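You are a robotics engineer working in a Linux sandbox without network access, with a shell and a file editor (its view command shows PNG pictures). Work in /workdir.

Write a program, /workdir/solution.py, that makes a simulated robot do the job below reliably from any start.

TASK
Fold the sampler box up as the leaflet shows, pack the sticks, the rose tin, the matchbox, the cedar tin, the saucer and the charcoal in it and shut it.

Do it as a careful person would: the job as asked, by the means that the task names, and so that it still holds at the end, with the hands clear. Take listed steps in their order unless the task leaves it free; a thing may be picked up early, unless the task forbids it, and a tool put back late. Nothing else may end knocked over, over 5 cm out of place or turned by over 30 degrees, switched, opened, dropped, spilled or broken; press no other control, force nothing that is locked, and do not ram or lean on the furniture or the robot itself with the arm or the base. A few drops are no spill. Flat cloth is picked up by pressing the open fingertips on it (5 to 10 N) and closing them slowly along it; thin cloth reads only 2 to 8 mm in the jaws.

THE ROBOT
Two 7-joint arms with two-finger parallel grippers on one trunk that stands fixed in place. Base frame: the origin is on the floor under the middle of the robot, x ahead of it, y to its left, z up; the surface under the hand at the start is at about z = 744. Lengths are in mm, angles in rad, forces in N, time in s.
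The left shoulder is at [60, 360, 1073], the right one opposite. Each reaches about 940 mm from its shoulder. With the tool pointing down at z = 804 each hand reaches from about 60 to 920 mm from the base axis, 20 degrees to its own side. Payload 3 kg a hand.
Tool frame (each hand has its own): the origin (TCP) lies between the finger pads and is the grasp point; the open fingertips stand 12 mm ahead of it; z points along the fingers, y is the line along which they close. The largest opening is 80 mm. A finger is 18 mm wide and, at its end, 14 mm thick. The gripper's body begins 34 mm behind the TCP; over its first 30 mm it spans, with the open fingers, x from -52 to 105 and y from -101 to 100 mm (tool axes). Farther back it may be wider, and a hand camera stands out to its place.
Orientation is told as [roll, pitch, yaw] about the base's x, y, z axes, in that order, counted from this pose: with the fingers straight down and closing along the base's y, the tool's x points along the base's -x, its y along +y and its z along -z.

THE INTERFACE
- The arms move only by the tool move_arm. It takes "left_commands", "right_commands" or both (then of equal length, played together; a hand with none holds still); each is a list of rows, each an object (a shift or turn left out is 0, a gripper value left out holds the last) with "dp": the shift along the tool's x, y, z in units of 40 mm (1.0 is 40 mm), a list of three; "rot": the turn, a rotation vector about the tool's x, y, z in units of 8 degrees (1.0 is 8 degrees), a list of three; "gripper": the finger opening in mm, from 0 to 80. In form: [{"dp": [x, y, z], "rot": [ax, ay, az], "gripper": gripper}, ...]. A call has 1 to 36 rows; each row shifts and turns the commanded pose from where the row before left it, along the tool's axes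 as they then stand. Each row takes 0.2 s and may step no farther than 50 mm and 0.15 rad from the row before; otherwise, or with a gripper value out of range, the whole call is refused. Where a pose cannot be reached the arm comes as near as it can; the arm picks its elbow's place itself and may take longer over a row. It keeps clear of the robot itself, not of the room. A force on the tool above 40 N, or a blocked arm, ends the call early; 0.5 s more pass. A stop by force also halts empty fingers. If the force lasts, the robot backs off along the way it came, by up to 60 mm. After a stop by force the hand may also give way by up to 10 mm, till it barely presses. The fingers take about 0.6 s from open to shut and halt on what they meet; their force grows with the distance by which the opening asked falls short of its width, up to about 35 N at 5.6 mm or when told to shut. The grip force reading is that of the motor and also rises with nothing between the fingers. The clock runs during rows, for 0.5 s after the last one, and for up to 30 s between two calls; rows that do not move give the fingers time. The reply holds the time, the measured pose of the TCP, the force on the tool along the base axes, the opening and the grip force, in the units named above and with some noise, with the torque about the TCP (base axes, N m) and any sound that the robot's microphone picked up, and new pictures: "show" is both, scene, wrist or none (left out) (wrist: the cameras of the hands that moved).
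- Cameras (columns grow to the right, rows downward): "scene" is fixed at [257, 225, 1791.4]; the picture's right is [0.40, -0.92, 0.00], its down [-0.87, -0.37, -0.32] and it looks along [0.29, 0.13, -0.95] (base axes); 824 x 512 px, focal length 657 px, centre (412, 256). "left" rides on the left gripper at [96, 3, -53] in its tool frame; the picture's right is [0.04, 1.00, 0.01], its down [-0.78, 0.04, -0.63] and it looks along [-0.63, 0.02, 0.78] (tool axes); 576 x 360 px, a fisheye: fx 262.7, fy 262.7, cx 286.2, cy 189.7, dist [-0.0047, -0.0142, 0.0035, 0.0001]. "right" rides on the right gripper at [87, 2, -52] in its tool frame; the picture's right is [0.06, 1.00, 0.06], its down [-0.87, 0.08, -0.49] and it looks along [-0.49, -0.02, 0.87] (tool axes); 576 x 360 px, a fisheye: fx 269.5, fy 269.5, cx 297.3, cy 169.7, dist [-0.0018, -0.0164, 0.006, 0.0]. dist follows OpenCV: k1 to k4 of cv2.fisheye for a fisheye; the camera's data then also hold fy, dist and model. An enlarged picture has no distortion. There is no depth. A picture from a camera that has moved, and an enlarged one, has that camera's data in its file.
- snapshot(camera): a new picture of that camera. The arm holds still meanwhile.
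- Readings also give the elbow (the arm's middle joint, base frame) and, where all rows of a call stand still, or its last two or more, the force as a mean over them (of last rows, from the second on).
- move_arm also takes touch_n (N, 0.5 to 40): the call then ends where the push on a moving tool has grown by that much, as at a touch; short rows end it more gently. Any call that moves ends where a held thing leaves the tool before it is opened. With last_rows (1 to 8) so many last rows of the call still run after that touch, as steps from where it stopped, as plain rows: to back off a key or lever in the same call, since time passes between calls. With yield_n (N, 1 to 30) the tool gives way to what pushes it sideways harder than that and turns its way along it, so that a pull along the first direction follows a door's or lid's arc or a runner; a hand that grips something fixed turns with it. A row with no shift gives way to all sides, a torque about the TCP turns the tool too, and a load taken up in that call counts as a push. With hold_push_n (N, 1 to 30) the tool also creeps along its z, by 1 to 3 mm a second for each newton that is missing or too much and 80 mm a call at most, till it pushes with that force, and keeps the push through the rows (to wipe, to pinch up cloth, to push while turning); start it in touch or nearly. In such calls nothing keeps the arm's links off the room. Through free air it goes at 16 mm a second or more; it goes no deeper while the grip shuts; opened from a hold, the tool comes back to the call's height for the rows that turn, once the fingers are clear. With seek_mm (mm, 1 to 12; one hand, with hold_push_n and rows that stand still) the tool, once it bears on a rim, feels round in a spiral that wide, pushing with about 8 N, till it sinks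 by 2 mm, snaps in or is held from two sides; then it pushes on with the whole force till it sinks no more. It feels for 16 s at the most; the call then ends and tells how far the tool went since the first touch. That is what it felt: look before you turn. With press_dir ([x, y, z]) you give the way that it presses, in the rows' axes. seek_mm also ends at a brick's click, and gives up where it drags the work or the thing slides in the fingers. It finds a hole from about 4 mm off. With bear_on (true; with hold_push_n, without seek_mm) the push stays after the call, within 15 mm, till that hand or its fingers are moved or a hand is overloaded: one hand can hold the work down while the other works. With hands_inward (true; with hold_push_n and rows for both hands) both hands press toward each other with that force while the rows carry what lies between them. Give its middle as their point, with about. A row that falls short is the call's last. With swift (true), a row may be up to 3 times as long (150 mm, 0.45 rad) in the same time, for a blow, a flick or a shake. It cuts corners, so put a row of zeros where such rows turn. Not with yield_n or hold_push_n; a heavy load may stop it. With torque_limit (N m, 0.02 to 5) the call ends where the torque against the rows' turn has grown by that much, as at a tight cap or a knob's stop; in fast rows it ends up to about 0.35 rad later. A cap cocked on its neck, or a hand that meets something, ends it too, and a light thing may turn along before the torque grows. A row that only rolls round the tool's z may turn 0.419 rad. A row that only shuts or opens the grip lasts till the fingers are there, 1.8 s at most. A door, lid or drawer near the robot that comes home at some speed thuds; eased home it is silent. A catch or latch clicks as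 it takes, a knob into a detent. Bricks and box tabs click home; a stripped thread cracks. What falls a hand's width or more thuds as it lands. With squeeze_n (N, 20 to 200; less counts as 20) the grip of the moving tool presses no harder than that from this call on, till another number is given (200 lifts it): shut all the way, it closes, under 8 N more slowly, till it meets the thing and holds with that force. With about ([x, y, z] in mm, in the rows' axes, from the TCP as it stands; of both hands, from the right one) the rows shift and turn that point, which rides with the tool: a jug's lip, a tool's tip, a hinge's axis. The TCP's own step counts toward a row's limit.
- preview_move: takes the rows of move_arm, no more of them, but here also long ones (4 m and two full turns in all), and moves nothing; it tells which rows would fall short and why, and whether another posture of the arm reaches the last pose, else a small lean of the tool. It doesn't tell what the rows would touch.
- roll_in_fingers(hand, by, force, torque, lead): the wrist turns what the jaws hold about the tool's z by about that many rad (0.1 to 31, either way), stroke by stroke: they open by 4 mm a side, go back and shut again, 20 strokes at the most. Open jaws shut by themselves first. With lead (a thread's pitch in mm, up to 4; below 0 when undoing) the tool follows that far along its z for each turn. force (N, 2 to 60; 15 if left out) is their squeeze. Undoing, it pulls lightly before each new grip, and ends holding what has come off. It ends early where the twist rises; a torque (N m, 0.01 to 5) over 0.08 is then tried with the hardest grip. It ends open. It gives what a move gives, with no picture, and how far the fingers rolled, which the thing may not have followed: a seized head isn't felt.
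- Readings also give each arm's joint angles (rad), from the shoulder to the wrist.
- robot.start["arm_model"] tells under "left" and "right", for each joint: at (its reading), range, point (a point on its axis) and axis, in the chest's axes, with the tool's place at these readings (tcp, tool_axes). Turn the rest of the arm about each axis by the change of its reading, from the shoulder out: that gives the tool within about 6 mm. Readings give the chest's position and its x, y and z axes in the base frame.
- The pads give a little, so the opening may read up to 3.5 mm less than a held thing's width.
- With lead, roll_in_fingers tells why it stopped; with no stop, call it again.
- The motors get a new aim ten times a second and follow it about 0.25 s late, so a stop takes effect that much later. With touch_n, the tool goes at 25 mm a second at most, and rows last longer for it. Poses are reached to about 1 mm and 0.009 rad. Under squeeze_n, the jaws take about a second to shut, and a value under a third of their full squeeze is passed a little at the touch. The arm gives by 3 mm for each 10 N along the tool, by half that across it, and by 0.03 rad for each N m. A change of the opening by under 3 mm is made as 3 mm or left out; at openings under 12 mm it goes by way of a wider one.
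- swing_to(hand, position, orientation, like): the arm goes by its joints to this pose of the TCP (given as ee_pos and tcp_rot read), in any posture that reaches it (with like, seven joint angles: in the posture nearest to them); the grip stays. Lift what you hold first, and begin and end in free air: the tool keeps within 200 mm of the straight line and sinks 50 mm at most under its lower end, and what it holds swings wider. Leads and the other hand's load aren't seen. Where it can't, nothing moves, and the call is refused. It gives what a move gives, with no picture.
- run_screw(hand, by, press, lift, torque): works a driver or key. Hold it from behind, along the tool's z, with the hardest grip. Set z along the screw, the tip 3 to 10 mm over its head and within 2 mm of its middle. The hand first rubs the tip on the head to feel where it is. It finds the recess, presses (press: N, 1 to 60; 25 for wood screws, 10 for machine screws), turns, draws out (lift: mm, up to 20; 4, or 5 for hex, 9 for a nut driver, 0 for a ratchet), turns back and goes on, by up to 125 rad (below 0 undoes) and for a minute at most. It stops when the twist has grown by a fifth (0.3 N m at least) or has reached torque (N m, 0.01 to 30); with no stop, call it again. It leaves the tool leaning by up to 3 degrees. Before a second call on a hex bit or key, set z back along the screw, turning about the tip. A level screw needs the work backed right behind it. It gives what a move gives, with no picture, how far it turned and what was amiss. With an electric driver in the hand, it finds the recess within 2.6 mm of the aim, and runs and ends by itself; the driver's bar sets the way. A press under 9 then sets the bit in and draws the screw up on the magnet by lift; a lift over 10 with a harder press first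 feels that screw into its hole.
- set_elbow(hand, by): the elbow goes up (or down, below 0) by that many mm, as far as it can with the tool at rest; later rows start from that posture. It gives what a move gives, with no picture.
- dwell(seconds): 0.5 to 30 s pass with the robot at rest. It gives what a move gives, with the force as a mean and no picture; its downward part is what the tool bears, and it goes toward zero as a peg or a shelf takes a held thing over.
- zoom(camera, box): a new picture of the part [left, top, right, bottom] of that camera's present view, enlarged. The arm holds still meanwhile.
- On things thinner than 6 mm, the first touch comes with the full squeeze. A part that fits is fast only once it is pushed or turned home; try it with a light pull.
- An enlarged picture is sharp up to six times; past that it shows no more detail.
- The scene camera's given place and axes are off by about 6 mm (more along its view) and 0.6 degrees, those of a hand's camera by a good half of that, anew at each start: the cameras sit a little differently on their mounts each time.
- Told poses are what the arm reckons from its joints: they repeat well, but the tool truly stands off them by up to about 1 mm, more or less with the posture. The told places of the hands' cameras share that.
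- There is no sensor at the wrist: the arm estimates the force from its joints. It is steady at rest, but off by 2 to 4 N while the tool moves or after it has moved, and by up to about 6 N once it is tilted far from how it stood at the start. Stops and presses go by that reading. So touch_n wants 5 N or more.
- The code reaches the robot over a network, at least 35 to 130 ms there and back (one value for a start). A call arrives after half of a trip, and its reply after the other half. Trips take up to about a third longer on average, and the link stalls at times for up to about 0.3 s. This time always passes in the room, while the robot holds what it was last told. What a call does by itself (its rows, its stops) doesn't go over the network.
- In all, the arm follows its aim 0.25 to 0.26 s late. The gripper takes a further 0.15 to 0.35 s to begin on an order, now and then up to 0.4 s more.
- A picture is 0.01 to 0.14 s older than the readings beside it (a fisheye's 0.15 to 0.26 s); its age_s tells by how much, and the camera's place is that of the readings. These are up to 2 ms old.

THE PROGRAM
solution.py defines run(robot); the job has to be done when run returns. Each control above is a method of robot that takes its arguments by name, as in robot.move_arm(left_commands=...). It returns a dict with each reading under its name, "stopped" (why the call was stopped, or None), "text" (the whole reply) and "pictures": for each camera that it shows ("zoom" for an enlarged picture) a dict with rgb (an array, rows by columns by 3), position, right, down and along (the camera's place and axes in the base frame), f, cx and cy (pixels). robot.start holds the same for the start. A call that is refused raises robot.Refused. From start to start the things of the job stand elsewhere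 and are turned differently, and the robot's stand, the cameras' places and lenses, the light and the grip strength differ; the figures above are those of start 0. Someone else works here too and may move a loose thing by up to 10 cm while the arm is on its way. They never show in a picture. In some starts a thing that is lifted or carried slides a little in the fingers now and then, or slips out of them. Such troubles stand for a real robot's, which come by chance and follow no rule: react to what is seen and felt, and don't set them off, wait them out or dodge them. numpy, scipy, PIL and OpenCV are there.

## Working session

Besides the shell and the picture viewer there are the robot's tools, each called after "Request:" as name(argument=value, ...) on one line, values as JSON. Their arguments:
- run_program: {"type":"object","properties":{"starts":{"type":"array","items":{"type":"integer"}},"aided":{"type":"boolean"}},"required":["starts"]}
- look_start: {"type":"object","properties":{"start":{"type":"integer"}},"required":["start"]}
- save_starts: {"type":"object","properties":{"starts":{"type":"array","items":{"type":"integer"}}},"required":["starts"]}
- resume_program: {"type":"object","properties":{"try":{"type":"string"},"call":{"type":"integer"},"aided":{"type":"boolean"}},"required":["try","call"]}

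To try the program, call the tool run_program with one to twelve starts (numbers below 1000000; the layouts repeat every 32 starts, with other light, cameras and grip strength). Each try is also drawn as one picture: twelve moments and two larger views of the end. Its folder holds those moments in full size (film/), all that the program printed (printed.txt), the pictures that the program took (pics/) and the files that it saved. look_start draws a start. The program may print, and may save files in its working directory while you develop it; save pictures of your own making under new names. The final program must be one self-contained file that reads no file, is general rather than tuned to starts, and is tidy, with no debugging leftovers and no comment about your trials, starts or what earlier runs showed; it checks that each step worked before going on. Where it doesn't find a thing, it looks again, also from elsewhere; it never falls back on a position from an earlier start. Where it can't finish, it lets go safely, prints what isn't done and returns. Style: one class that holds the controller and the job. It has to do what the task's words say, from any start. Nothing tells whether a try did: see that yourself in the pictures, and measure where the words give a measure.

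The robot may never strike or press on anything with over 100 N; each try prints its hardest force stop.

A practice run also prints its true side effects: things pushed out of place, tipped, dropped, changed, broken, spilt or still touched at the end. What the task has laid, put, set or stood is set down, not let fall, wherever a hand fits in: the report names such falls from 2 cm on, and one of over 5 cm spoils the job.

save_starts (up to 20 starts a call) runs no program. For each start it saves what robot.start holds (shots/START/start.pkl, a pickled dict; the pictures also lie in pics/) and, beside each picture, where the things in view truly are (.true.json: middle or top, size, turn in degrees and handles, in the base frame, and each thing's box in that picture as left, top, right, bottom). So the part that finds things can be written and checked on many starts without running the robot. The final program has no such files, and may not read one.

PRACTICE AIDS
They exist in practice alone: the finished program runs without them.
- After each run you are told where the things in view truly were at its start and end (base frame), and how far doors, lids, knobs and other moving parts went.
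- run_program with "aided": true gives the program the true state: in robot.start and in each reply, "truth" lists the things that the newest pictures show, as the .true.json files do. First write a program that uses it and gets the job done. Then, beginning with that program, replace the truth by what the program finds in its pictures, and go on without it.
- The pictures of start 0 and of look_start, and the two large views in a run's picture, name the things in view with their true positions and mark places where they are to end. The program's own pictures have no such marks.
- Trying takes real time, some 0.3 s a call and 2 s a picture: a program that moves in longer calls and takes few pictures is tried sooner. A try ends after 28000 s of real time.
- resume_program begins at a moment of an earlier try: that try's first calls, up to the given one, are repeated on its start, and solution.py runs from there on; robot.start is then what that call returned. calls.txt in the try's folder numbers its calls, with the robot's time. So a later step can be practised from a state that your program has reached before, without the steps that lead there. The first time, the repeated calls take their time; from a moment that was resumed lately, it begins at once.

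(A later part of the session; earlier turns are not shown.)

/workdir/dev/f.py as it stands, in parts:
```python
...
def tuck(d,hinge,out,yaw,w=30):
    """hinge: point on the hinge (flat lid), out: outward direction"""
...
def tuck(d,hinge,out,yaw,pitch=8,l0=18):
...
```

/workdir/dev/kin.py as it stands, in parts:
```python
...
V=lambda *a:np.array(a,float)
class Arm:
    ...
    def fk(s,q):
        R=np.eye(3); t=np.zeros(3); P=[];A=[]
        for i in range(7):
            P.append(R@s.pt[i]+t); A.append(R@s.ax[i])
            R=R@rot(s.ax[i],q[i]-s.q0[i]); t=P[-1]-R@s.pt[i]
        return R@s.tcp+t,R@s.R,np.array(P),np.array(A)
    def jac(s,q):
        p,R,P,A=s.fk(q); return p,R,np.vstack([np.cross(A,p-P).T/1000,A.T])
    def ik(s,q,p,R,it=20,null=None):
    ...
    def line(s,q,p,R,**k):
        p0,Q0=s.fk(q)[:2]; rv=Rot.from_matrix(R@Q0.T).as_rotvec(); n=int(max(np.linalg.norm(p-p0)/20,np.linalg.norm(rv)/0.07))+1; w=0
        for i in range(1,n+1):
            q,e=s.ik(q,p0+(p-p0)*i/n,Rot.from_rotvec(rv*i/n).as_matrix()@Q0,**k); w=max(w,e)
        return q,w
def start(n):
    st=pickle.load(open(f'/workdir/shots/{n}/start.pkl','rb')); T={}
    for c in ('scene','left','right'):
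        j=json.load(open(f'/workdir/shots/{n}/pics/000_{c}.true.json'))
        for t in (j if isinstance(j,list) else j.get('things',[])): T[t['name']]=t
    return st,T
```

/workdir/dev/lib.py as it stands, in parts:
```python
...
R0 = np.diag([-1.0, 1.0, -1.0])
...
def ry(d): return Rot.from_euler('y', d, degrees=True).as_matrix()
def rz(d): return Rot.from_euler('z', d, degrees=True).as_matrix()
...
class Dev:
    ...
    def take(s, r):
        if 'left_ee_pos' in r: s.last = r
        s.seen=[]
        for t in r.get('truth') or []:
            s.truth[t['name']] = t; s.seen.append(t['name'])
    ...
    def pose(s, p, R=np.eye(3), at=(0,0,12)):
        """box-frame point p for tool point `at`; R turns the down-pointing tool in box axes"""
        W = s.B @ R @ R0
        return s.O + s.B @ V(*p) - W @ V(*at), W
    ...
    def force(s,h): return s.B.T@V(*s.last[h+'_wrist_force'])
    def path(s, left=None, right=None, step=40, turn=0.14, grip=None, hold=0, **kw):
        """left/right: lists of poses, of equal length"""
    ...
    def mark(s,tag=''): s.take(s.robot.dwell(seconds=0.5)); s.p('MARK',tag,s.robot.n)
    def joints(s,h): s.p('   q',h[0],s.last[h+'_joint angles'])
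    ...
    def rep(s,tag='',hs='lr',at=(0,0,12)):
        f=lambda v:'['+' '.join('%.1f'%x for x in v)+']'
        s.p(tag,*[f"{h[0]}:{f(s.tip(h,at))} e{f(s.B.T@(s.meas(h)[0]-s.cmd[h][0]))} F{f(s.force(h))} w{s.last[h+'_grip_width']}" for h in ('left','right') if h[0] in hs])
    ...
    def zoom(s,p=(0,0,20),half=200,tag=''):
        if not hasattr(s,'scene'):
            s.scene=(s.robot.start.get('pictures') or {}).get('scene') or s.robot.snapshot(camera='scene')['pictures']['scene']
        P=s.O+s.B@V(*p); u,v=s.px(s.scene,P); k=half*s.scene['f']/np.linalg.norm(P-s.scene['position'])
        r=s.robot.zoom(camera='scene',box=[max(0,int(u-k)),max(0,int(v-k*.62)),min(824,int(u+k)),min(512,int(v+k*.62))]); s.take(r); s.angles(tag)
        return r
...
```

Request:
resume_program(try="044_start19", call=124, aided=true)

```text
start 19: the program ran to its end; ended at 175 s after 16 calls; force stops 0; side effects: sampler front is still touched; sampler inner is still touched; sampler lid is still touched; sampler left dust is still touched; picture: runs/046_start19/film.png
truly, at the start (base frame, mm): sampler box middle [532.0, -71.0, 739.0], turned -15.0 degrees; sticks middle [502.0, -563.0, 748.0], turned -30.0 degrees; sampler box inside top [532.0, -69.0, 741.0], turned -15.0 degrees; rose tin middle [621.0, -540.0, 749.0], turned 9.0 degrees; matchbox middle [433.0, -312.0, 746.0], turned 71.0 degrees; cedar tin middle [674.0, -407.0, 749.0], turned 176.0 degrees; saucer middle [564.0, -416.0, 746.0], turned -179.0 degrees; charcoal middle [598.0, -337.0, 748.0], turned -97.0 degrees; sampler box left side middle [424.0, -41.0, 739.0], turned to 0.0 degrees (shut 90.0, open 0.0); sampler box left back ear middle [454.0, 65.0, 739.0], turned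 to 0.0 degrees (shut 90.0, open 0.0); sampler box back wall middle [561.0, 37.0, 739.0], turned to -0.0 degrees (shut 90.0, open 0.0); sampler box left front ear middle [395.0, -150.0, 739.0], turned to -0.0 degrees (shut 90.0, open 0.0); sampler box front wall middle [502.0, -178.0, 739.0], turned to -0.0 degrees (shut 90.0, open 0.0); sampler box right side middle [639.0, -100.0, 739.0], turned to 0.0 degrees (shut 90.0, open 0.0); sampler box right back ear middle [668.0, 7.0, 739.0], turned to 0.0 degrees (shut 90.0, open 0.0); sampler box wall top middle [495.0, -205.0, 739.0], turned to -0.0 degrees (shut 90.0, open 0.0)
truly, at the end (base frame, mm): sampler box middle [496.0, -62.0, 739.0], turned 0.0 degrees; sticks middle [502.0, -563.0, 748.0], turned -30.0 degrees; sampler box inside top [496.0, -61.0, 741.0], turned 0.0 degrees; matchbox middle [433.0, -312.0, 746.0], turned 71.0 degrees; saucer middle [564.0, -416.0, 746.0], turned -179.0 degrees; sampler box inner wall middle [495.0, -143.0, 765.0], turned to 97.2 degrees (shut 90.0, open 0.0); sampler box front wall middle [495.0, -149.0, 764.0], turned to 89.7 degrees (shut 90.0, open 0.0); sampler box wall top middle [495.0, -146.0, 789.0], turned to 83.3 degrees (shut 90.0, open 0.0); sampler box left lid wing middle [400.0, 158.0, 752.0], turned to 43.7 degrees (shut 90.0, open 0.0); sampler box right front ear middle [553.0, -146.0, 764.0], turned to 89.6 degrees (shut 90.0, open 0.0); sampler box lid middle [496.0, 155.0, 739.0], turned to 0.0 degrees (shut 90.0, open 0.0); sampler box lid flap middle [496.0, 256.0, 740.0], turned to 1.4 degrees (shut 90.0, open 0.0); sampler box left side middle [409.0, -62.0, 764.0], turned to 88.9 degrees (shut 90.0, open 0.0); sampler box right side middle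 [582.0, -62.0, 764.0], turned to 88.9 degrees (shut 90.0, open 0.0); sampler box back wall middle [496.0, 49.0, 739.0], turned to -0.0 degrees (shut 90.0, open 0.0); sampler box left back ear middle [436.0, 23.0, 764.0], turned to 85.2 degrees (shut 90.0, open 0.0)
truly, parts that move: sampler box left side turns from 90 (shut) to 0 (open) degrees: 0 at the start, 0 to 88.9 on the way, 88.9 at the end; sampler box left back ear turns from 90 (shut) to 0 (open) degrees: 0 at the start, 0 to 85.3 on the way, 85.2 at the end; sampler box back wall turns from 90 (shut) to 0 (open) degrees: -0 at the start, -0 to 23.9 on the way, -0 at the end; sampler box left front ear turns from 90 (shut) to 0 (open) degrees: -0 at the start, -0 to -0 on the way, -0 at the end; sampler box front wall turns from 90 (shut) to 0 (open) degrees: -0 at the start, -0 to 89.9 on the way, 89.7 at the end; sampler box right side turns from 90 (shut) to 0 (open) degrees: 0 at the start, 0 to 89 on the way, 88.9 at the end; sampler box right back ear turns from 90 (shut) to 0 (open) degrees: 0 at the start, 0 to 85.1 on the way, 85 at the end; sampler box wall top turns from 90 (shut) to 0 (open) degrees: -0 at the start, -0 to 83.4 on the way, 83.3 at the end
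```

```bash
cd /workdir; P=10 W=380 dev/show 5 | sed -E 's/ (FW|IW|WT|LFE|RFE|LS|RS)=[0-9]+//g'
```

```text
runs/046_start19
   >>  BW=23 FLAP=1 LBE=85 LID=12 RBE=85 box[0.1 0.8 1. ] yaw0.0 tilt0
MARK square 129
hooked l:[-68.2 231.1 22.3] e[0.0 -0.8 -0.4] F[-1.2 0.7 -1.4] w79.9 r:[0.3 -83.6 25.6] e[0.3 -0.5 -0.4] F[0.5 1.8 -2.1] w9.4
   >>  BW=7 FLAP=1 LBE=85 LID=7 LW=0 RBE=85 box[0.1 0.8 1. ] yaw0.0 tilt0
   >>  BW=7 FLAP=1 LBE=85 LID=7 LW=0 RBE=85 box[0.1 0.8 1. ] yaw0.0 tilt0
bent l:[-69.9 232.7 3.5] e[-0.8 0.7 -0.5] F[-0.9 5.7 0.1] w79.9 r:[0.9 -83.6 25.0] e[0.9 -0.5 7.0] F[-4.1 1.2 21.6] w9.4
   >>  FLAP=1 LBE=85 LID=1 LW=34 RBE=85 box[1.1 0.8 1. ] yaw0.0 tilt0
   note: ['left hand out of reach, approached as far as the arm can: row 2 (row 2: joint 3, 6 at its end (1 is at the shoulder); short by 2.0 mm and 0.052 rad)']
ABORT l:[-71.1 231.9 5.6] e[0.0 0.0 0.0] F[-2.7 3.3 2.5] w79.9 r:[1.2 -83.7 25.0] e[1.1 -0.6 7.0] F[-4.6 -2.1 21.2] w9.4
   q l [-2.473, -0.712, 2.85, 1.998, -2.726, -0.552, 1.648]
   q r [-1.948, -0.562, 2.517, 2.358, 0.833, 0.438, -3.276]
   >>  FLAP=1 LBE=85 LW=44 box[1.1 0.8 1. ] yaw0.0 tilt0
```

View /workdir/out/a.png

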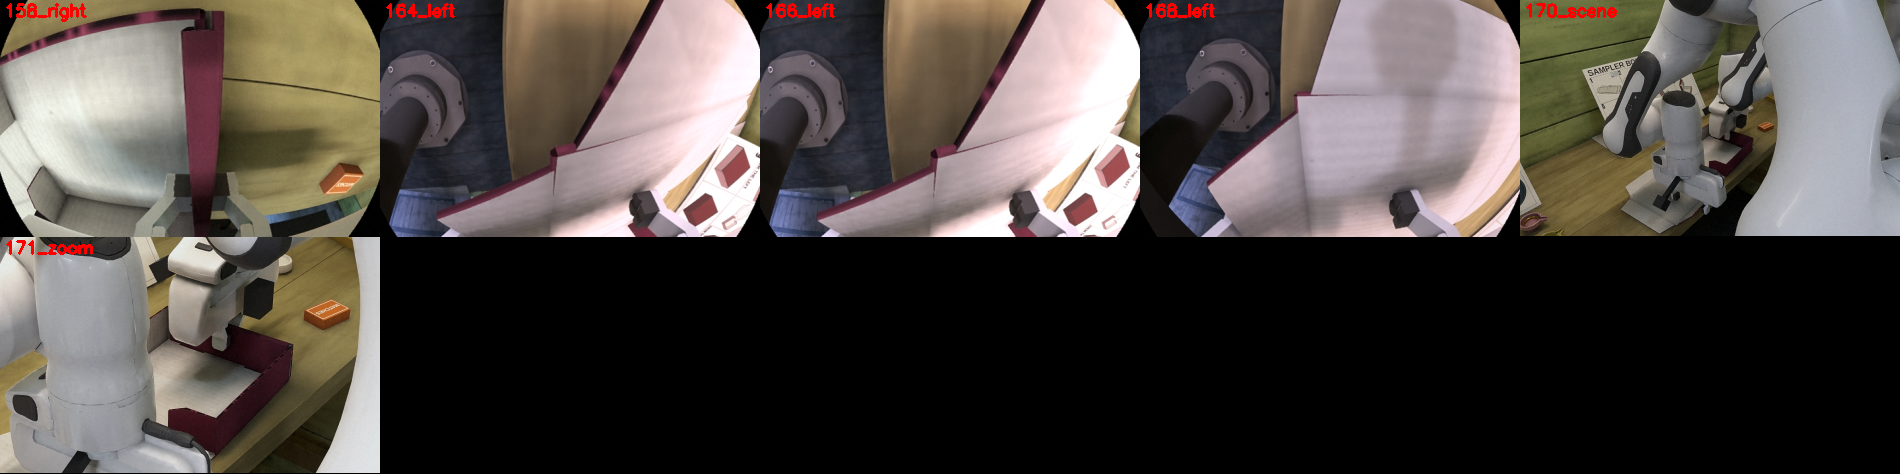

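```bash
cd /workdir; cat >> dev/lib.py <<'E'
def swing(d,h,pose,like):
    r=d.robot.swing_to(hand=h,position=pose[0].tolist(),orientation=Rot.from_matrix(pose[1]@R0).as_euler('xyz').tolist(),like=like); d.take(r); d.cmd[h]=pose; d.rep('swing'); d.joints(h)
E
cat > dev/m.py <<'E'
def main(d,robot):
    swing(d,'left',d.pose((-20,260,200),rz(-90)),[-0.4,0.2,0.1,2.3,0,0.65,-1.2]); d.mark('swung')
    tuck(d,(-82.2,232),(-1,0,0),-90,0); d.mark('near wing'); d.joints('left')
    tuck(d,(82.2,232),(1,0,0),-90); d.mark('far wing'); d.joints('left')
    tuck(d,(0,299.3),(0,1,0),0); d.mark('flap'); d.joints('left'); d.zoom((0,150,20),240)
E
dev/mk dev/m.py 046_start19 129; cat > dev/s <<'E'
#!/bin/bash
/workdir/dev/show "$@" | sed -E "s/ (${HIDE:-FW|IW|WT|LFE|RFE|LS|RS})=-?[0-9]+//g"
E
chmod +x dev/s
```

```text
(no output)
```

Request:
resume_program(try="046_start19", call=129, aided=true)

```text
start 19: the program ran to its end; ended at 180 s after 13 calls; force stops 0; side effects: sampler front is still touched; sampler inner is still touched; sampler lid is still touched; sampler left dust is still touched; picture: runs/047_start19/film.png
truly, at the start (base frame, mm): sampler box middle [532.0, -71.0, 739.0], turned -15.0 degrees; sticks middle [502.0, -563.0, 748.0], turned -30.0 degrees; sampler box inside top [532.0, -69.0, 741.0], turned -15.0 degrees; rose tin middle [621.0, -540.0, 749.0], turned 9.0 degrees; matchbox middle [433.0, -312.0, 746.0], turned 71.0 degrees; cedar tin middle [674.0, -407.0, 749.0], turned 176.0 degrees; saucer middle [564.0, -416.0, 746.0], turned -179.0 degrees; charcoal middle [598.0, -337.0, 748.0], turned -97.0 degrees; sampler box left side middle [424.0, -41.0, 739.0], turned to 0.0 degrees (shut 90.0, open 0.0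); sampler box left back ear middle [454.0, 65.0, 739.0], turned to 0.0 degrees (shut 90.0, open 0.0); sampler box back wall middle [561.0, 37.0, 739.0], turned to -0.0 degrees (shut 90.0, open 0.0); sampler box left front ear middle [395.0, -150.0, 739.0], turned to -0.0 degrees (shut 90.0, open 0.0); sampler box front wall middle [502.0, -178.0, 739.0], turned to -0.0 degrees (shut 90.0, open 0.0); sampler box right side middle [639.0, -100.0, 739.0], turned to 0.0 degrees (shut 90.0, open 0.0); sampler box right back ear middle [668.0, 7.0, 739.0], turned to 0.0 degrees (shut 90.0, open 0.0); sampler box wall top middle [495.0, -205.0, 739.0], turned to -0.0 degrees (shut 90.0, open 0.0)
truly, at the end (base frame, mm): sampler box middle [496.0, -62.0, 739.0], turned 0.0 degrees; sticks middle [502.0, -563.0, 748.0], turned -30.0 degrees; sampler box inside top [496.0, -60.0, 741.0], turned 0.0 degrees; matchbox middle [433.0, -312.0, 746.0], turned 71.0 degrees; saucer middle [564.0, -416.0, 746.0], turned -179.0 degrees; sampler box inner wall middle [496.0, -142.0, 765.0], turned to 97.2 degrees (shut 90.0, open 0.0); sampler box front wall middle [496.0, -149.0, 764.0], turned to 89.8 degrees (shut 90.0, open 0.0); sampler box wall top middle [496.0, -145.0, 789.0], turned to 83.3 degrees (shut 90.0, open 0.0); sampler box left lid wing middle [401.0, 159.0, 752.0], turned to 42.8 degrees (shut 90.0, open 0.0); sampler box right front ear middle [553.0, -146.0, 764.0], turned to 89.6 degrees (shut 90.0, open 0.0); sampler box lid middle [497.0, 155.0, 739.0], turned to 0.0 degrees (shut 90.0, open 0.0); sampler box lid flap middle [498.0, 257.0, 740.0], turned to 1.3 degrees (shut 90.0, open 0.0); sampler box left side middle [409.0, -62.0, 764.0], turned to 88.9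 degrees (shut 90.0, open 0.0); sampler box right side middle [583.0, -63.0, 764.0], turned to 88.9 degrees (shut 90.0, open 0.0); sampler box back wall middle [497.0, 49.0, 739.0], turned to -0.0 degrees (shut 90.0, open 0.0); sampler box left back ear middle [437.0, 24.0, 764.0], turned to 85.2 degrees (shut 90.0, open 0.0)
truly, parts that move: sampler box left side turns from 90 (shut) to 0 (open) degrees: 0 at the start, 0 to 88.9 on the way, 88.9 at the end; sampler box left back ear turns from 90 (shut) to 0 (open) degrees: 0 at the start, 0 to 85.3 on the way, 85.2 at the end; sampler box back wall turns from 90 (shut) to 0 (open) degrees: -0 at the start, -0 to 23.9 on the way, -0 at the end; sampler box left front ear turns from 90 (shut) to 0 (open) degrees: -0 at the start, -0 to -0 on the way, -0 at the end; sampler box front wall turns from 90 (shut) to 0 (open) degrees: -0 at the start, -0 to 89.9 on the way, 89.8 at the end; sampler box right side turns from 90 (shut) to 0 (open) degrees: 0 at the start, 0 to 89 on the way, 88.9 at the end; sampler box right back ear turns from 90 (shut) to 0 (open) degrees: 0 at the start, 0 to 85.1 on the way, 85 at the end; sampler box wall top turns from 90 (shut) to 0 (open) degrees: -0 at the start, -0 to 83.4 on the way, 83.3 at the end
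```

```bash
cd /workdir; CUT=100 P=30 W=300 dev/s 6
```

```text
runs/047_start19
swing l:[-20.1 260.3 199.6] e[-0.1 0.3 -0.4] F[-0.1 -0.0 -0.3] w0.0 r:[0.4 -83.9 25.4] e[0.4 -0.8 -0
   q l [-0.098, -0.124, 0.476, 2.548, 0.084, 0.705, -1.262]
MARK swung 131
hooked l:[-68.2 232.2 22.5] e[0.1 0.2 -0.2] F[-0.2 0.1 -1.9] w79.9 r:[0.4 -83.9 25.5] e[0.4 -0.8 -0.
   >>  BW=7 FLAP=1 LBE=85 LID=7 LW=1 RBE=85 box[0.1 0.8 1. ] ya
   >>  BW=7 FLAP=1 LBE=85 LID=7 LW=1 RBE=85 box[0.1 0.8 1. ] ya
bent l:[-69.0 233.5 3.8] e[0.1 1.5 -0.2] F[-1.5 2.8 -0.8] w79.9 r:[1.0 -83.1 25.1] e[1.0 0.0 7.1] F[
   >>  BW=1 FLAP=1 LBE=85 LW=33 RBE=85 box[1.1 0.8 1. ] yaw-1.0
   note: ['left hand out of reach, approached as far as the arm can: row 2 (row 2: joint 3, 6 at its
ABORT l:[-70.2 233.3 5.7] e[0.0 0.0 0.0] F[-1.9 0.7 1.5] w79.9 r:[1.1 -83.1 25.0] e[1.1 0.0 7.0] F[-
   q l [-2.48, -0.712, 2.85, 2.0, -2.721, -0.55, 1.632]
   q r [-1.946, -0.562, 2.515, 2.358, 0.833, 0.44, -3.269]
   >>  FLAP=1 LBE=85 LW=43 box[1.1 0.8 1. ] yaw0.0 tilt0
```

View /workdir/out/a.png

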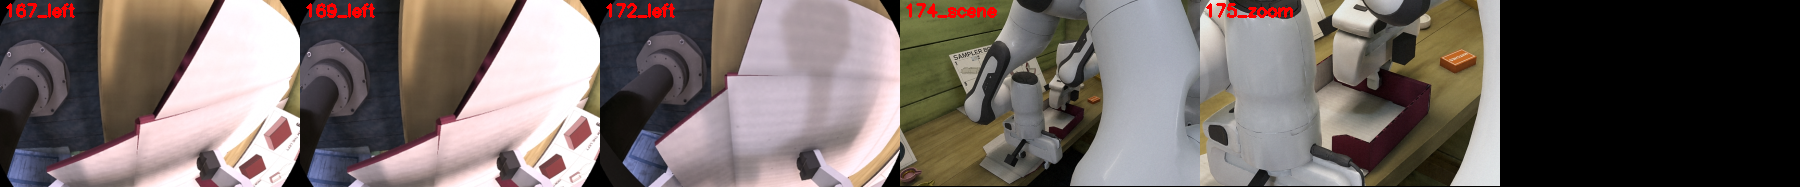

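```bash
cd /workdir; cat > /tmp/a.py <<'E'
import sys; sys.path.insert(0,'dev')
from kin import *
st,T=start(19); A=Arm(st,'left'); print(A.lim.T); 
p,R,P,ax=A.fk(np.array([0,0,0,0,0,0,0.])); print(P-P[0]); print(ax); print(p-P[0])
q=np.array([-0.098, -0.124, 0.476, 2.548, 0.084, 0.705, -1.262])
for z in (900,850,800,770):
    q,e=A.line(q,V(400,170,z),ry(-18)@rz(-90)@R0); print(q,e)
for z in (760,850,950):
  for l in (-30,-18,0,18):
    out=[]
    q=np.array([0,0.3,0,2,0,0.8,0.]); q,e=A.line(q,V(660,360,z),ry(l)@R0)
    for r in range(600,200,-10):
        q,e=A.line(q,V(60+r,360,z),ry(l)@R0)
        if q[3]>=A.lim[3,1]-0.02: break
    print(z,l,r,q)
E
python3 /tmp/a.py; sed -n 130,142p runs/047_start19/calls.txt
```

```text
[[-2.86 -1.73 -2.86  0.1  -2.86 -0.58 -3.65]
 [ 2.86  1.73  2.86  3.04  2.86  3.12  2.08]]
[[  0.     0.     0.  ]
 [ -0.     0.     0.  ]
 [ -0.01  -0.01 316.02]
 [ 82.5   -0.02 316.03]
 [  0.04  -0.03 700.07]
 [  0.04  -0.03 700.07]
 [-87.94  -0.   807.08]]
[[ 0.  0. -1.]
 [ 0.  1.  0.]
 [-0. -0. -1.]
 [-0.  1. -0.]
 [-0.  0. -1.]
 [-0.  1.  0.]
 [-0.  0. -1.]]
[-87.94  -0.01 907.08]
[-0.17 -0.24  0.75  2.92 -0.09  0.13 -0.89] 9.181979774846189e-05
[-1.22 -0.18  1.71  2.89 -0.45 -0.05 -0.59] 3.088894333566037e-05
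[-1.77 -0.37  2.3   2.85 -0.42 -0.24 -0.56] 3.1531624053265525e-07
[-1.88 -0.5   2.41  2.81 -0.42 -0.34 -0.51] 3.2790290879191796e-05
760 -30 330 [-0.    0.59  0.    3.04  0.   -0.58 -0.  ]
760 -18 310 [-0.    0.46  0.    3.03  0.   -0.58  0.  ]
760 0 270 [ 0.    0.25 -0.    3.04  0.   -0.15  0.  ]
760 18 220 [ 0.    0.17 -0.    3.02 -0.    0.27  0.  ]
850 -30 380 [ 0.    0.16 -0.    3.02  0.   -0.56  0.  ]
850 -18 360 [ 0.   -0.01 -0.    3.02  0.   -0.18 -0.  ]
850 0 300 [ 0.   -0.2  -0.    3.04 -0.    0.3   0.  ]
850 18 230 [ 0.   -0.29 -0.    3.04 -0.    0.7   0.  ]
950 -30 390 [-0.   -0.34 -0.    3.04 -0.   -0.09  0.  ]
950 -18 360 [-0.   -0.47 -0.    3.02 -0.    0.28  0.  ]
950 0 290 [-0.   -0.65 -0.    3.02 -0.    0.77  0.  ]
950 18 210 [-0.   -0.75 -0.    3.03 -0.    1.18  0.  ]
130 168.6 s swing_to
131 169.7 s dwell
132 170.9 s move_arm
133 173.1 s move_arm
134 174.7 s move_arm
135 174.7 s snapshot
136 175.9 s move_arm
137 176.0 s snapshot
138 178.5 s move_arm
139 178.6 s snapshot
140 179.6 s move_arm
141 179.7 s snapshot
142 179.8 s zoom
```

```bash
cd /workdir; cat > /tmp/a.py <<'E'
import sys; sys.path.insert(0,'dev')
from kin import *
st,T=start(19); A=Arm(st,'left')
O=V(496,-62,738); B=rz(-0.3)
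def pose(p,R,at): W=B@R@R0; return O+B@V(*p)-W@V(*at),W
def P(u,z,l,f,w=80): return pose((-82.2-u,232,z),ry(-l)@rz(-90),(0,-f*w/2,12))
def run(q,pr=True):
  w=0; Q=[]
  for a in ((-24,160,18,-1),(-24,35,18,-1),(-52,35,18,-1),(-52,20,9,-1),(-53,4,0,-1),(-53,1,-8,-1),(-53,1,-25,-1),(-25,0,3,1,45),(8,120,0,1,45)):
    q,e=A.line(q,*P(*a)); w=max(w,e); Q.append(q)
    if pr: print(a,q,'%.4f'%e)
  return np.array(Q),w
q=np.array([-0.098, -0.124, 0.476, 2.548, 0.084, 0.705, -1.262]); run(q)
q,e=A.line(q,*P(-24,160,18,-1))
for sg in (1,-1):
  qq=q.copy(); n0=None
  for i in range(25):
    J=A.jac(qq)[2]; n=np.linalg.svd(J)[2][-1]; n=n*(sg*np.sign(n[0]) if n0 is None else np.sign(n@n0)); n0=n
    qq,e=A.ik(qq+0.2*n,*P(-24,160,18,-1))
    if i%3==0:
      Q,w=run(qq,False); print(qq,'elbow',A.fk(qq)[2][3].round(),'end',Q[-1],'%.3f'%w,'margin %.2f'%np.minimum(Q-A.lim[:,0],A.lim[:,1]-Q).min())
E
python3 /tmp/a.py
```

```text
(-24, 160, 18, -1) [-0.18 -0.23  0.76  2.93 -0.1   0.12 -0.89] 0.0001
(-24, 35, 18, -1) [-1.86 -0.49  2.41  2.82 -0.41 -0.34 -0.52] 0.0000
(-52, 35, 18, -1) [-1.98 -0.49  2.46  2.75 -0.47 -0.3  -0.53] 0.0000
(-52, 20, 9, -1) [-2.48 -0.39  2.86  2.67 -0.63 -0.07 -0.53] 0.0094
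(-53, 4, 0, -1) [-2.32 -0.42  2.86  2.6   0.58  0.16 -1.53] 0.1888
(-53, 1, -8, -1) [-2.31 -0.42  2.86  2.52  0.53  0.38 -1.52] 0.0000
(-53, 1, -25, -1) [-2.38 -0.48  2.82  2.32  0.45  0.82 -1.51] 0.0000
(-25, 0, 3, 1, 45) [-2.28 -0.48  2.86  2.51  0.68  0.15 -1.63] 0.0045
(8, 120, 0, 1, 45) [-1.86 -0.02  2.34  2.68  0.04  0.45 -1.13] 0.0000
[-0.12 -0.22  0.66  2.93 -0.23  0.12 -0.8 ] elbow [  61.  309. 1396.] end [-1.86 -0.02  2.34  2.68  0.04  0.45 -1.13] 0.187 margin 0.00
[ 0.14 -0.18  0.32  2.9  -0.57  0.15 -0.56] elbow [  76.  331. 1398.] end [-0.9   0.07  1.35  2.68 -0.17  0.45 -0.98] 0.000 margin 0.13
[ 0.5  -0.17 -0.08  2.88 -0.78  0.2  -0.4 ] elbow [  89.  352. 1398.] end [-0.39  0.02  0.85  2.68 -0.04  0.45 -1.07] 0.000 margin 0.16
[ 0.88 -0.18 -0.49  2.86 -0.94  0.25 -0.29] elbow [ 100.  372. 1397.] end [ 0.8   0.44 -0.41  2.08 -2.86 -0.58  1.78] 0.470 margin 0.00
[ 1.27 -0.23 -0.89  2.83 -1.1   0.33 -0.18] elbow [ 115.  401. 1392.] end [ 0.8   0.44 -0.41  2.08 -2.86 -0.58  1.78] 0.470 margin 0.00
[ 1.6  -0.41 -1.24  2.81 -1.3   0.5  -0.06] elbow [ 141.  458. 1374.] end [-0.3   0.02  0.77  2.68 -0.03  0.45 -1.08] 0.000 margin 0.19
[ 1.77 -0.76 -1.41  2.79 -1.51  0.84  0.01] elbow [ 181.  549. 1311.] end [ 2.   -0.79 -1.65  2.58 -1.14  0.89 -0.33] 0.000 margin 0.25
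[ 1.84 -1.18 -1.47  2.79 -1.67  1.22  0.  ] elbow [ 215.  618. 1201.] end [ 1.98 -1.19 -1.6   2.56 -1.38  1.24 -0.22] 0.000 margin 0.25
[ 1.87 -1.6  -1.51  2.81 -1.83  1.61 -0.06] elbow [ 231.  638. 1068.] end [ 1.97 -1.61 -1.55  2.55 -1.58  1.61 -0.19] 0.000 margin 0.00
[-0.23 -0.25  0.85  2.93  0.04  0.12 -0.98] elbow [  51.  294. 1393.] end [-1.86 -0.02  2.34  2.68  0.04  0.45 -1.13] 0.188 margin 0.00
[-0.39 -0.3   1.12  2.91  0.45  0.14 -1.28] elbow [  34.  269. 1386.] end [-1.86 -0.02  2.34  2.68  0.04  0.45 -1.13] 0.175 margin 0.00
[-0.54 -0.41  1.36  2.87  0.87  0.22 -1.57] elbow [   8.  235. 1370.] end [-1.85 -0.02  2.33  2.68  0.04  0.45 -1.13] 0.150 margin 0.00
[-0.64 -0.66  1.51  2.81  1.24  0.43 -1.82] elbow [ -42.  181. 1326.] end [-1.07 -0.6   1.67  2.6   0.98  0.74 -1.78] 0.000 margin 0.22
[-0.67 -1.05  1.56  2.79  1.48  0.79 -1.92] elbow [-102.  125. 1232.] end [-1.03 -1.01  1.63  2.57  1.28  1.08 -1.95] 0.000 margin 0.25
[-0.67 -1.47  1.58  2.79  1.65  1.18 -1.92] elbow [-134.   99. 1104.] end [-1.02 -1.44  1.58  2.55  1.5   1.46 -2.  ] 0.000 margin 0.19
[-0.67 -1.73  1.6   2.8   1.75  1.41 -1.89] elbow [-134.  102. 1021.] end [-1.03 -1.65  1.55  2.55  1.6   1.65 -2.01] 0.000 margin 0.00
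[-0.67 -1.73  1.6   2.8   1.75  1.41 -1.89] elbow [-134.  102. 1021.] end [-1.03 -1.65  1.55  2.55  1.6   1.65 -2.01] 0.000 margin 0.00
[-0.67 -1.73  1.6   2.8   1.75  1.41 -1.89] elbow [-134.  102. 1021.] end [-1.03 -1.65  1.55  2.55  1.6   1.65 -2.01] 0.000 margin 0.00
```

```bash
cd /workdir
sed -i 's/\[-0.4,0.2,0.1,2.3,0,0.65,-1.2\]/[-1.0,0.8,1.5,2.55,-0.9,1.1,-0.5]/' dev/m.py; dev/mk dev/m.py 046_start19 129
```

```text
(no output)
```

Request:
resume_program(try="046_start19", call=129, aided=true)

```text
start 19: the program ran to its end; ended at 231 s after 72 calls; force stops 0; side effects: sampler front is still touched; sampler inner is still touched; picture: runs/048_start19/film.png
truly, at the start (base frame, mm): sampler box middle [532.0, -71.0, 739.0], turned -15.0 degrees; sticks middle [502.0, -563.0, 748.0], turned -30.0 degrees; sampler box inside top [532.0, -69.0, 741.0], turned -15.0 degrees; rose tin middle [621.0, -540.0, 749.0], turned 9.0 degrees; matchbox middle [433.0, -312.0, 746.0], turned 71.0 degrees; cedar tin middle [674.0, -407.0, 749.0], turned 176.0 degrees; saucer middle [564.0, -416.0, 746.0], turned -179.0 degrees; charcoal middle [598.0, -337.0, 748.0], turned -97.0 degrees; sampler box left side middle [424.0, -41.0, 739.0], turned to 0.0 degrees (shut 90.0, open 0.0); sampler box left back ear middle [454.0, 65.0, 739.0], turned to 0.0 degrees (shut 90.0, open 0.0); sampler box back wall middle [561.0, 37.0, 739.0], turned to -0.0 degrees (shut 90.0, open 0.0); sampler box left front ear middle [395.0, -150.0, 739.0], turned to -0.0 degrees (shut 90.0, open 0.0); sampler box front wall middle [502.0, -178.0, 739.0], turned to -0.0 degrees (shut 90.0, open 0.0); sampler box right side middle [639.0, -100.0, 739.0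], turned to 0.0 degrees (shut 90.0, open 0.0); sampler box right back ear middle [668.0, 7.0, 739.0], turned to 0.0 degrees (shut 90.0, open 0.0); sampler box wall top middle [495.0, -205.0, 739.0], turned to -0.0 degrees (shut 90.0, open 0.0)
truly, at the end (base frame, mm): sampler box middle [497.0, -63.0, 739.0], turned -1.0 degrees; sticks middle [502.0, -563.0, 748.0], turned -30.0 degrees; sampler box inside top [497.0, -61.0, 741.0], turned -1.0 degrees; matchbox middle [433.0, -312.0, 746.0], turned 71.0 degrees; saucer middle [564.0, -416.0, 746.0], turned -179.0 degrees; sampler box inner wall middle [496.0, -143.0, 765.0], turned to 97.0 degrees (shut 90.0, open 0.0); sampler box front wall middle [496.0, -149.0, 764.0], turned to 90.2 degrees (shut 90.0, open 0.0); sampler box wall top middle [496.0, -146.0, 789.0], turned to 83.5 degrees (shut 90.0, open 0.0); sampler box right front ear middle [553.0, -147.0, 764.0], turned to 89.7 degrees (shut 90.0, open 0.0); sampler box lid flap middle [499.0, 234.0, 769.0], turned to 91.5 degrees (shut 90.0, open 0.0); sampler box left side middle [410.0, -62.0, 764.0], turned to 88.9 degrees (shut 90.0, open 0.0); sampler box right side middle [584.0, -64.0, 764.0], turned to 88.9 degrees (shut 90.0, open 0.0); sampler box lid middle [499.0, 154.0, 744.0], turned to 3.5 degrees (shut 90.0, open 0.0); sampler box right lid wing middle [580.0, 156.0, 763.0], turned to 90.9 degrees (shut 90.0, open 0.0); sampler box left lid wing middle [405.0, 158.0, 759.0], turned to 51.0 degrees (shut 90.0, open 0.0); sampler box left back ear middle [438.0, 23.0, 764.0], turned to 85.2 degrees (shut 90.0, open 0.0)
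truly, parts that move: sampler box left side turns from 90 (shut) to 0 (open) degrees: 0 at the start, 0 to 88.9 on the way, 88.9 at the end; sampler box left back ear turns from 90 (shut) to 0 (open) degrees: 0 at the start, 0 to 85.2 on the way, 85.2 at the end; sampler box back wall turns from 90 (shut) to 0 (open) degrees: -0 at the start, -5.8 to 8.3 on the way, -0 at the end; sampler box left front ear turns from 90 (shut) to 0 (open) degrees: -0 at the start, -0 to 89.7 on the way, 89.6 at the end; sampler box front wall turns from 90 (shut) to 0 (open) degrees: -0 at the start, -0 to 90.2 on the way, 90.2 at the end; sampler box right side turns from 90 (shut) to 0 (open) degrees: 0 at the start, 0 to 88.9 on the way, 88.9 at the end; sampler box right back ear turns from 90 (shut) to 0 (open) degrees: 0 at the start, 0 to 85.1 on the way, 85 at the end; sampler box wall top turns from 90 (shut) to 0 (open) degrees: -0 at the start, -0 to 83.5 on the way, 83.5 at the end
```

```bash
cd /workdir; HIDE='FW|IW|WT|LFE|RFE|LS|RS|LBE|RBE' P=30 W=300 dev/s 6 | sed 's/ r:.*//'
```

```text
runs/048_start19
swing l:[-20.0 260.2 200.0] e[0.1 0.2 0.0] F[1.1 0.8 -2.3] w0.0
   q l [-1.326, 0.747, 1.712, 2.477, -0.904, 1.028, -0.553]
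MARK swung 131
hooked l:[-68.4 232.2 22.7] e[-0.1 0.2 0.0] F[-1.6 1.0 -1.8] w79.9
   >>  BW=7 FLAP=1 LID=7 LW=1 box[0.1 0.8 1. ] yaw0.0 tilt0
   >>  BW=7 FLAP=1 LID=7 LW=1 box[0.1 0.8 1. ] yaw0.0 tilt0
bent l:[-69.6 233.7 3.5] e[-0.5 1.7 -0.5] F[-2.1 5.8 0.8] w79.9
   >>  FLAP=1 LID=1 LW=34 box[1.1 0.8 1. ] yaw0.0 tilt0
bent l:[-68.6 233.3 8.5] e[-0.1 1.3 1.9] F[-2.8 5.3 4.1] w79.9
   >>  FLAP=1 LW=50 box[1.1 0.8 1. ] yaw-1.0 tilt0
in l:[-63.2 233.1 12.0] e[-1.0 1.1 2.2] F[-7.7 6.9 8.0] w67.7
   >>  FLAP=1 LW=68 box[2.1 0.8 1. ] yaw-1.0 tilt0
in l:[-57.6 232.5 15.3] e[-2.1 0.5 2.7] F[-7.0 5.3 7.2] w55.4
   >>  FLAP=1 LW=84 box[ 4.1 -0.2  1. ] yaw-2.0 tilt0
in l:[-51.4 231.9 17.1] e[-1.8 -0.0 2.7] F[-7.3 3.0 10.5] w44.6
   >>  FLAP=1 LW=100 box[ 4.1 -0.2  1. ] yaw-2.0 tilt0
flat l:[-36.6 231.2 1.8] e[-1.8 -0.7 2.6] F[-6.5 2.1 6.5] w46.1
   >>  FLAP=1 LW=86 box[ 8.1 -0.1  1. ] yaw-4.0 tilt0
   >>  FLAP=1 LID=4 LW=51 box[7.1 0.9 1. ] yaw-4.0 tilt0
MARK near wing 153
   q l [-1.134, 0.649, 1.478, 2.599, -1.023, 0.778, -0.387]
hooked l:[68.4 232.5 22.6] e[0.1 0.5 -0.1] F[0.0 0.0 -1.1] w79.9
   >>  BW=-6 FLAP=1 LID=3 LW=51 box[ 0.1 -0.2 12. ] yaw0.0 tilt7
   >>  BW=8 FLAP=1 LID=5 LW=51 RW=2 box[ 1.1 -0.2  1. ] yaw0.0 tilt0
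bent l:[69.2 233.7 4.1] e[0.2 1.7 0.1] F[2.3 5.0 -0.4] w79.9
   >>  BW=1 FLAP=1 LW=51 RW=36 box[ 1.1 -0.2  1. ] yaw0.0 tilt0
bent l:[68.5 233.6 8.6] e[-0.1 1.6 2.0] F[0.8 6.9 3.5] w79.9
   >>  FLAP=1 LW=51 RW=53 box[ 1.1 -0.2  1. ] yaw0.0 tilt0
in l:[63.3 233.4 12.6] e[1.0 1.5 2.8] F[5.5 3.6 4.9] w68.0
   >>  FLAP=1 LW=51 RW=74 box[ 0.1 -0.2  1. ] yaw0.0 tilt0
in l:[57.4 232.7 15.3] e[1.8 0.7 2.7] F[7.6 1.2 5.8] w55.4
   >>  FLAP=1 LW=51 RW=96 box[ 0.1 -0.2  1. ] yaw0.0 tilt0
in l:[51.4 232.8 17.3] e[1.8 0.8 2.9] F[6.1 1.9 5.6] w44.3
   >>  FLAP=1 LW=51 RW=112 box[0.1 0.8 1. ] yaw0.0 tilt0
flat l:[34.6 231.7 6.0] e[-0.4 -0.2 6.8] F[-2.6 0.8 17.9] w44.3
   >>  FLAP=1 LW=51 RW=172 box[0.1 0.8 1. ] yaw1.0 tilt0
   >>  LID=3 RW=91 box[0.1 0.8 1. ] yaw1.0 tilt0
MARK far wing 176
   q l [-0.808, 0.744, 1.185, 2.196, -0.949, 0.881, -0.585]
hooked l:[-0.2 285.8 22.6] e[-0.2 0.5 -0.1] F[0.7 1.0 -2.1] w79.6
   >>  BW=-6 FLAP=1 LID=3 LW=51 RW=91 box[ 0.1 -1.2 12. ] yaw0.0 tilt7
   >>  BW=2 FLAP=1 LID=5 LW=51 RW=91 box[ 1.1 -0.2  1. ] yaw0.0 tilt0
bent l:[0.4 287.4 6.5] e[0.4 1.2 2.5] F[0.1 5.6 3.8] w79.2
   >>  FLAP=30 LID=2 LW=51 RW=91 box[ 1.1 -0.2  1. ] yaw-1.0 tilt0
bent l:[0.8 287.1 9.0] e[0.8 1.3 2.4] F[-0.5 4.7 2.4] w79.2
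   >>  FLAP=52 LW=51 RW=91 box[ 1.1 -0.2  1. ] yaw-1.0 tilt0
in l:[0.6 281.9 12.8] e[0.5 2.5 3.0] F[-2.1 7.3 4.6] w67.7
   >>  FLAP=73 LW=51 RW=91 box[ 1.1 -0.2  1. ] yaw-1.0 tilt0
in l:[0.5 275.7 15.7] e[0.5 3.0 3.1] F[-3.3 9.1 6.1] w55.1
   >>  FLAP=96 LW=51 RW=91 box[ 1.1 -0.2  1. ] yaw-1.0 tilt0
in l:[0.5 269.6 17.7] e[0.4 2.9 3.3] F[-0.9 10.2 6.4] w44.6
   >>  FLAP=113 LW=51 RW=91 box[ 2.1 -0.2  1. ] yaw-1.0 tilt0
flat l:[0.5 251.6 6.7] e[0.5 -0.4 7.5] F[-3.5 2.6 17.9] w45.4
   >>  FLAP=172 LW=51 RW=91 box[ 2.1 -0.2  1. ] yaw-1.0 tilt0
   >>  FLAP=92 LID=4 LW=51 RW=91 box[ 2.1 -0.2  1. ] yaw-1.0 tilt0
MARK flap 199
   q l [-0.565, 0.171, 0.836, 2.538, -0.269, 0.506, 0.496]
   >>  FLAP=92 LID=4 LW=51 RW=91 box[ 2.1 -0.2  1. ] yaw-1.0 tilt0
```

View /workdir/out/a.png

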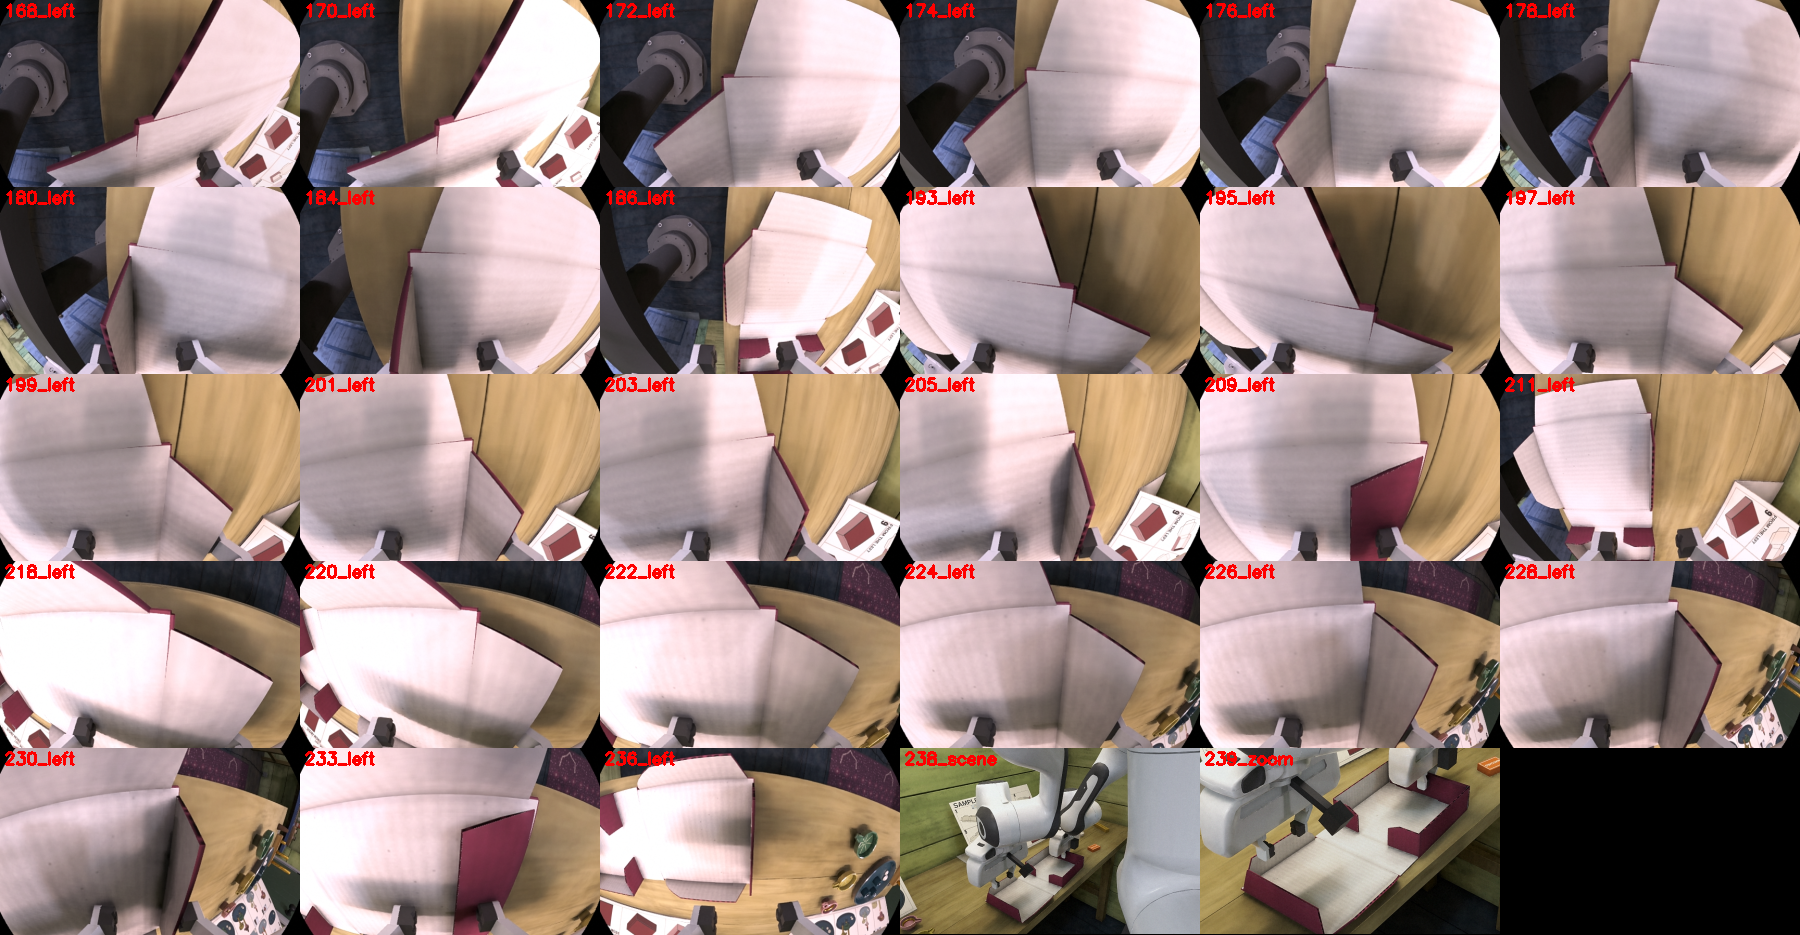

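```bash
cd /workdir
cat > dev/pack.py <<'E'
import numpy as np, sys, time
from scipy.optimize import minimize
# name, half length (across the jaws' x), half width (closing), round
IT=[('sticks',57.5,13,0),('rose',24,24,1),('match',26.5,18,0),('cedar',24,24,1),('saucer',24,24,1),('char',26,17,0)]
def rect(c,a,hl,hw):
    u=np.array([np.cos(a),np.sin(a)]); v=np.array([-u[1],u[0]]); return ('r',c,u,v,hl,hw)
def ext(s,d): return s[4]*abs(s[2]@d)+s[5]*abs(s[3]@d) if s[0]=='r' else s[2]
def dist(a,b):
    if a[0]=='c' and b[0]=='c': return np.hypot(*(a[1]-b[1]))-a[2]-b[2]
    if a[0]=='c': a,b=b,a
    d=b[1]-a[1]
    if b[0]=='c':
        q=np.array([abs(d@a[2])-a[4],abs(d@a[3])-a[5]]); return np.hypot(*np.maximum(q,0))+min(q.max(),0)-b[2]
    return max(abs(d@n)-ext(a,n)-ext(b,n) for n in (a[2],a[3],b[2],b[3]))
EX,EY=np.eye(2)
def cons(x,order):
    g=[];S=[]
    for i in order:
        n,hl,hw,r=IT[i]; c=x[3*i:3*i+2]; a=x[3*i+2]/30
        s=('c',c,hl) if r else rect(c,a,hl,hw); v=np.array([-np.sin(a),np.cos(a)])
        g+=[79-c[0]-ext(s,EX),79+c[0]-ext(s,EX),77-c[1]-ext(s,EY),c[1]+70-ext(s,EY)]
        F=[rect(c+k*v*(hw+9.5),a,9,7) for k in (-1,1)]
        for k in (-1,1):
            f=rect(c+k*v*(hw+15.5),a,10,13); g+=[87-abs(f[1][0])-ext(f,EX),f[1][1]+80-ext(f,EY)]
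            g+=[dist(f,rect(np.array([m*60,95.]),0,35,13))+2 for m in (-1,1)]
        for o in S: g+=[dist(s,o)]+[dist(f,o)+2 for f in F]
        S.append(s)
    return np.array(g)-x[-1]
rng=np.random.default_rng(int(sys.argv[1])); best=-9; t=time.time(); order=list(range(6))
while time.time()-t<240:
    x=np.r_[np.c_[rng.uniform(-50,50,(6,2)),rng.uniform(0,94,6)].ravel(),-5]
    x[:3]=[(0,55,0),(0,-40,0),(0,0,0),(0,0,47),(45,0,47)][rng.integers(5)]
    r=minimize(lambda x:-x[-1],x,jac=lambda x:-np.eye(19)[-1],constraints=dict(type='ineq',fun=cons,args=(order,)),method='SLSQP',options=dict(maxiter=70))
    m=cons(r.x,order).min()+r.x[-1]
    if m>best-0.3: best=max(best,m); print('%.1f'%m,[(IT[i][0],round(r.x[3*i]),round(r.x[3*i+1]),round(np.degrees(r.x[3*i+2]/30)%180)) for i in order],flush=True)
E
(OMP_NUM_THREADS=1 python3 dev/pack.py 1 > /tmp/p1 & OMP_NUM_THREADS=1 python3 dev/pack.py 2 > /tmp/p2; wait); sort -n /tmp/p1 /tmp/p2 | tail -6
```

```text
1.7 [('sticks', -1, 62, 180), ('rose', 53, -3, 173), ('match', -32, -35, 36), ('cedar', 11, 23, 109), ('saucer', 25, -44, 104), ('char', -41, 17, 61)]
1.8 [('sticks', 12, 62, 0), ('rose', -13, 19, 116), ('match', -5, -36, 46), ('cedar', 40, 15, 47), ('saucer', -53, -12, 174), ('char', 46, -38, 43)]
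2.0 [('sticks', 7, 62, 0), ('rose', -4, 23, 75), ('match', 50, 8, 0), ('cedar', -53, 14, 16), ('saucer', -41, -34, 135), ('char', 15, -32, 0)]
2.1 [('sticks', 2, 62, 0), ('rose', 5, 20, 64), ('match', -29, -41, 90), ('cedar', -45, 11, 142), ('saucer', 53, 6, 15), ('char', 23, -38, 110)]
2.5 [('sticks', 1, 61, 180), ('rose', -30, -43, 76), ('match', -7, 9, 88), ('cedar', -52, 18, 26), ('saucer', 34, -39, 119), ('char', 44, 15, 134)]
2.9 [('sticks', -13, 61, 0), ('rose', -31, -43, 66), ('match', 44, -32, 30), ('cedar', 47, 21, 146), ('saucer', 3, -4, 0), ('char', -50, 13, 180)]
```

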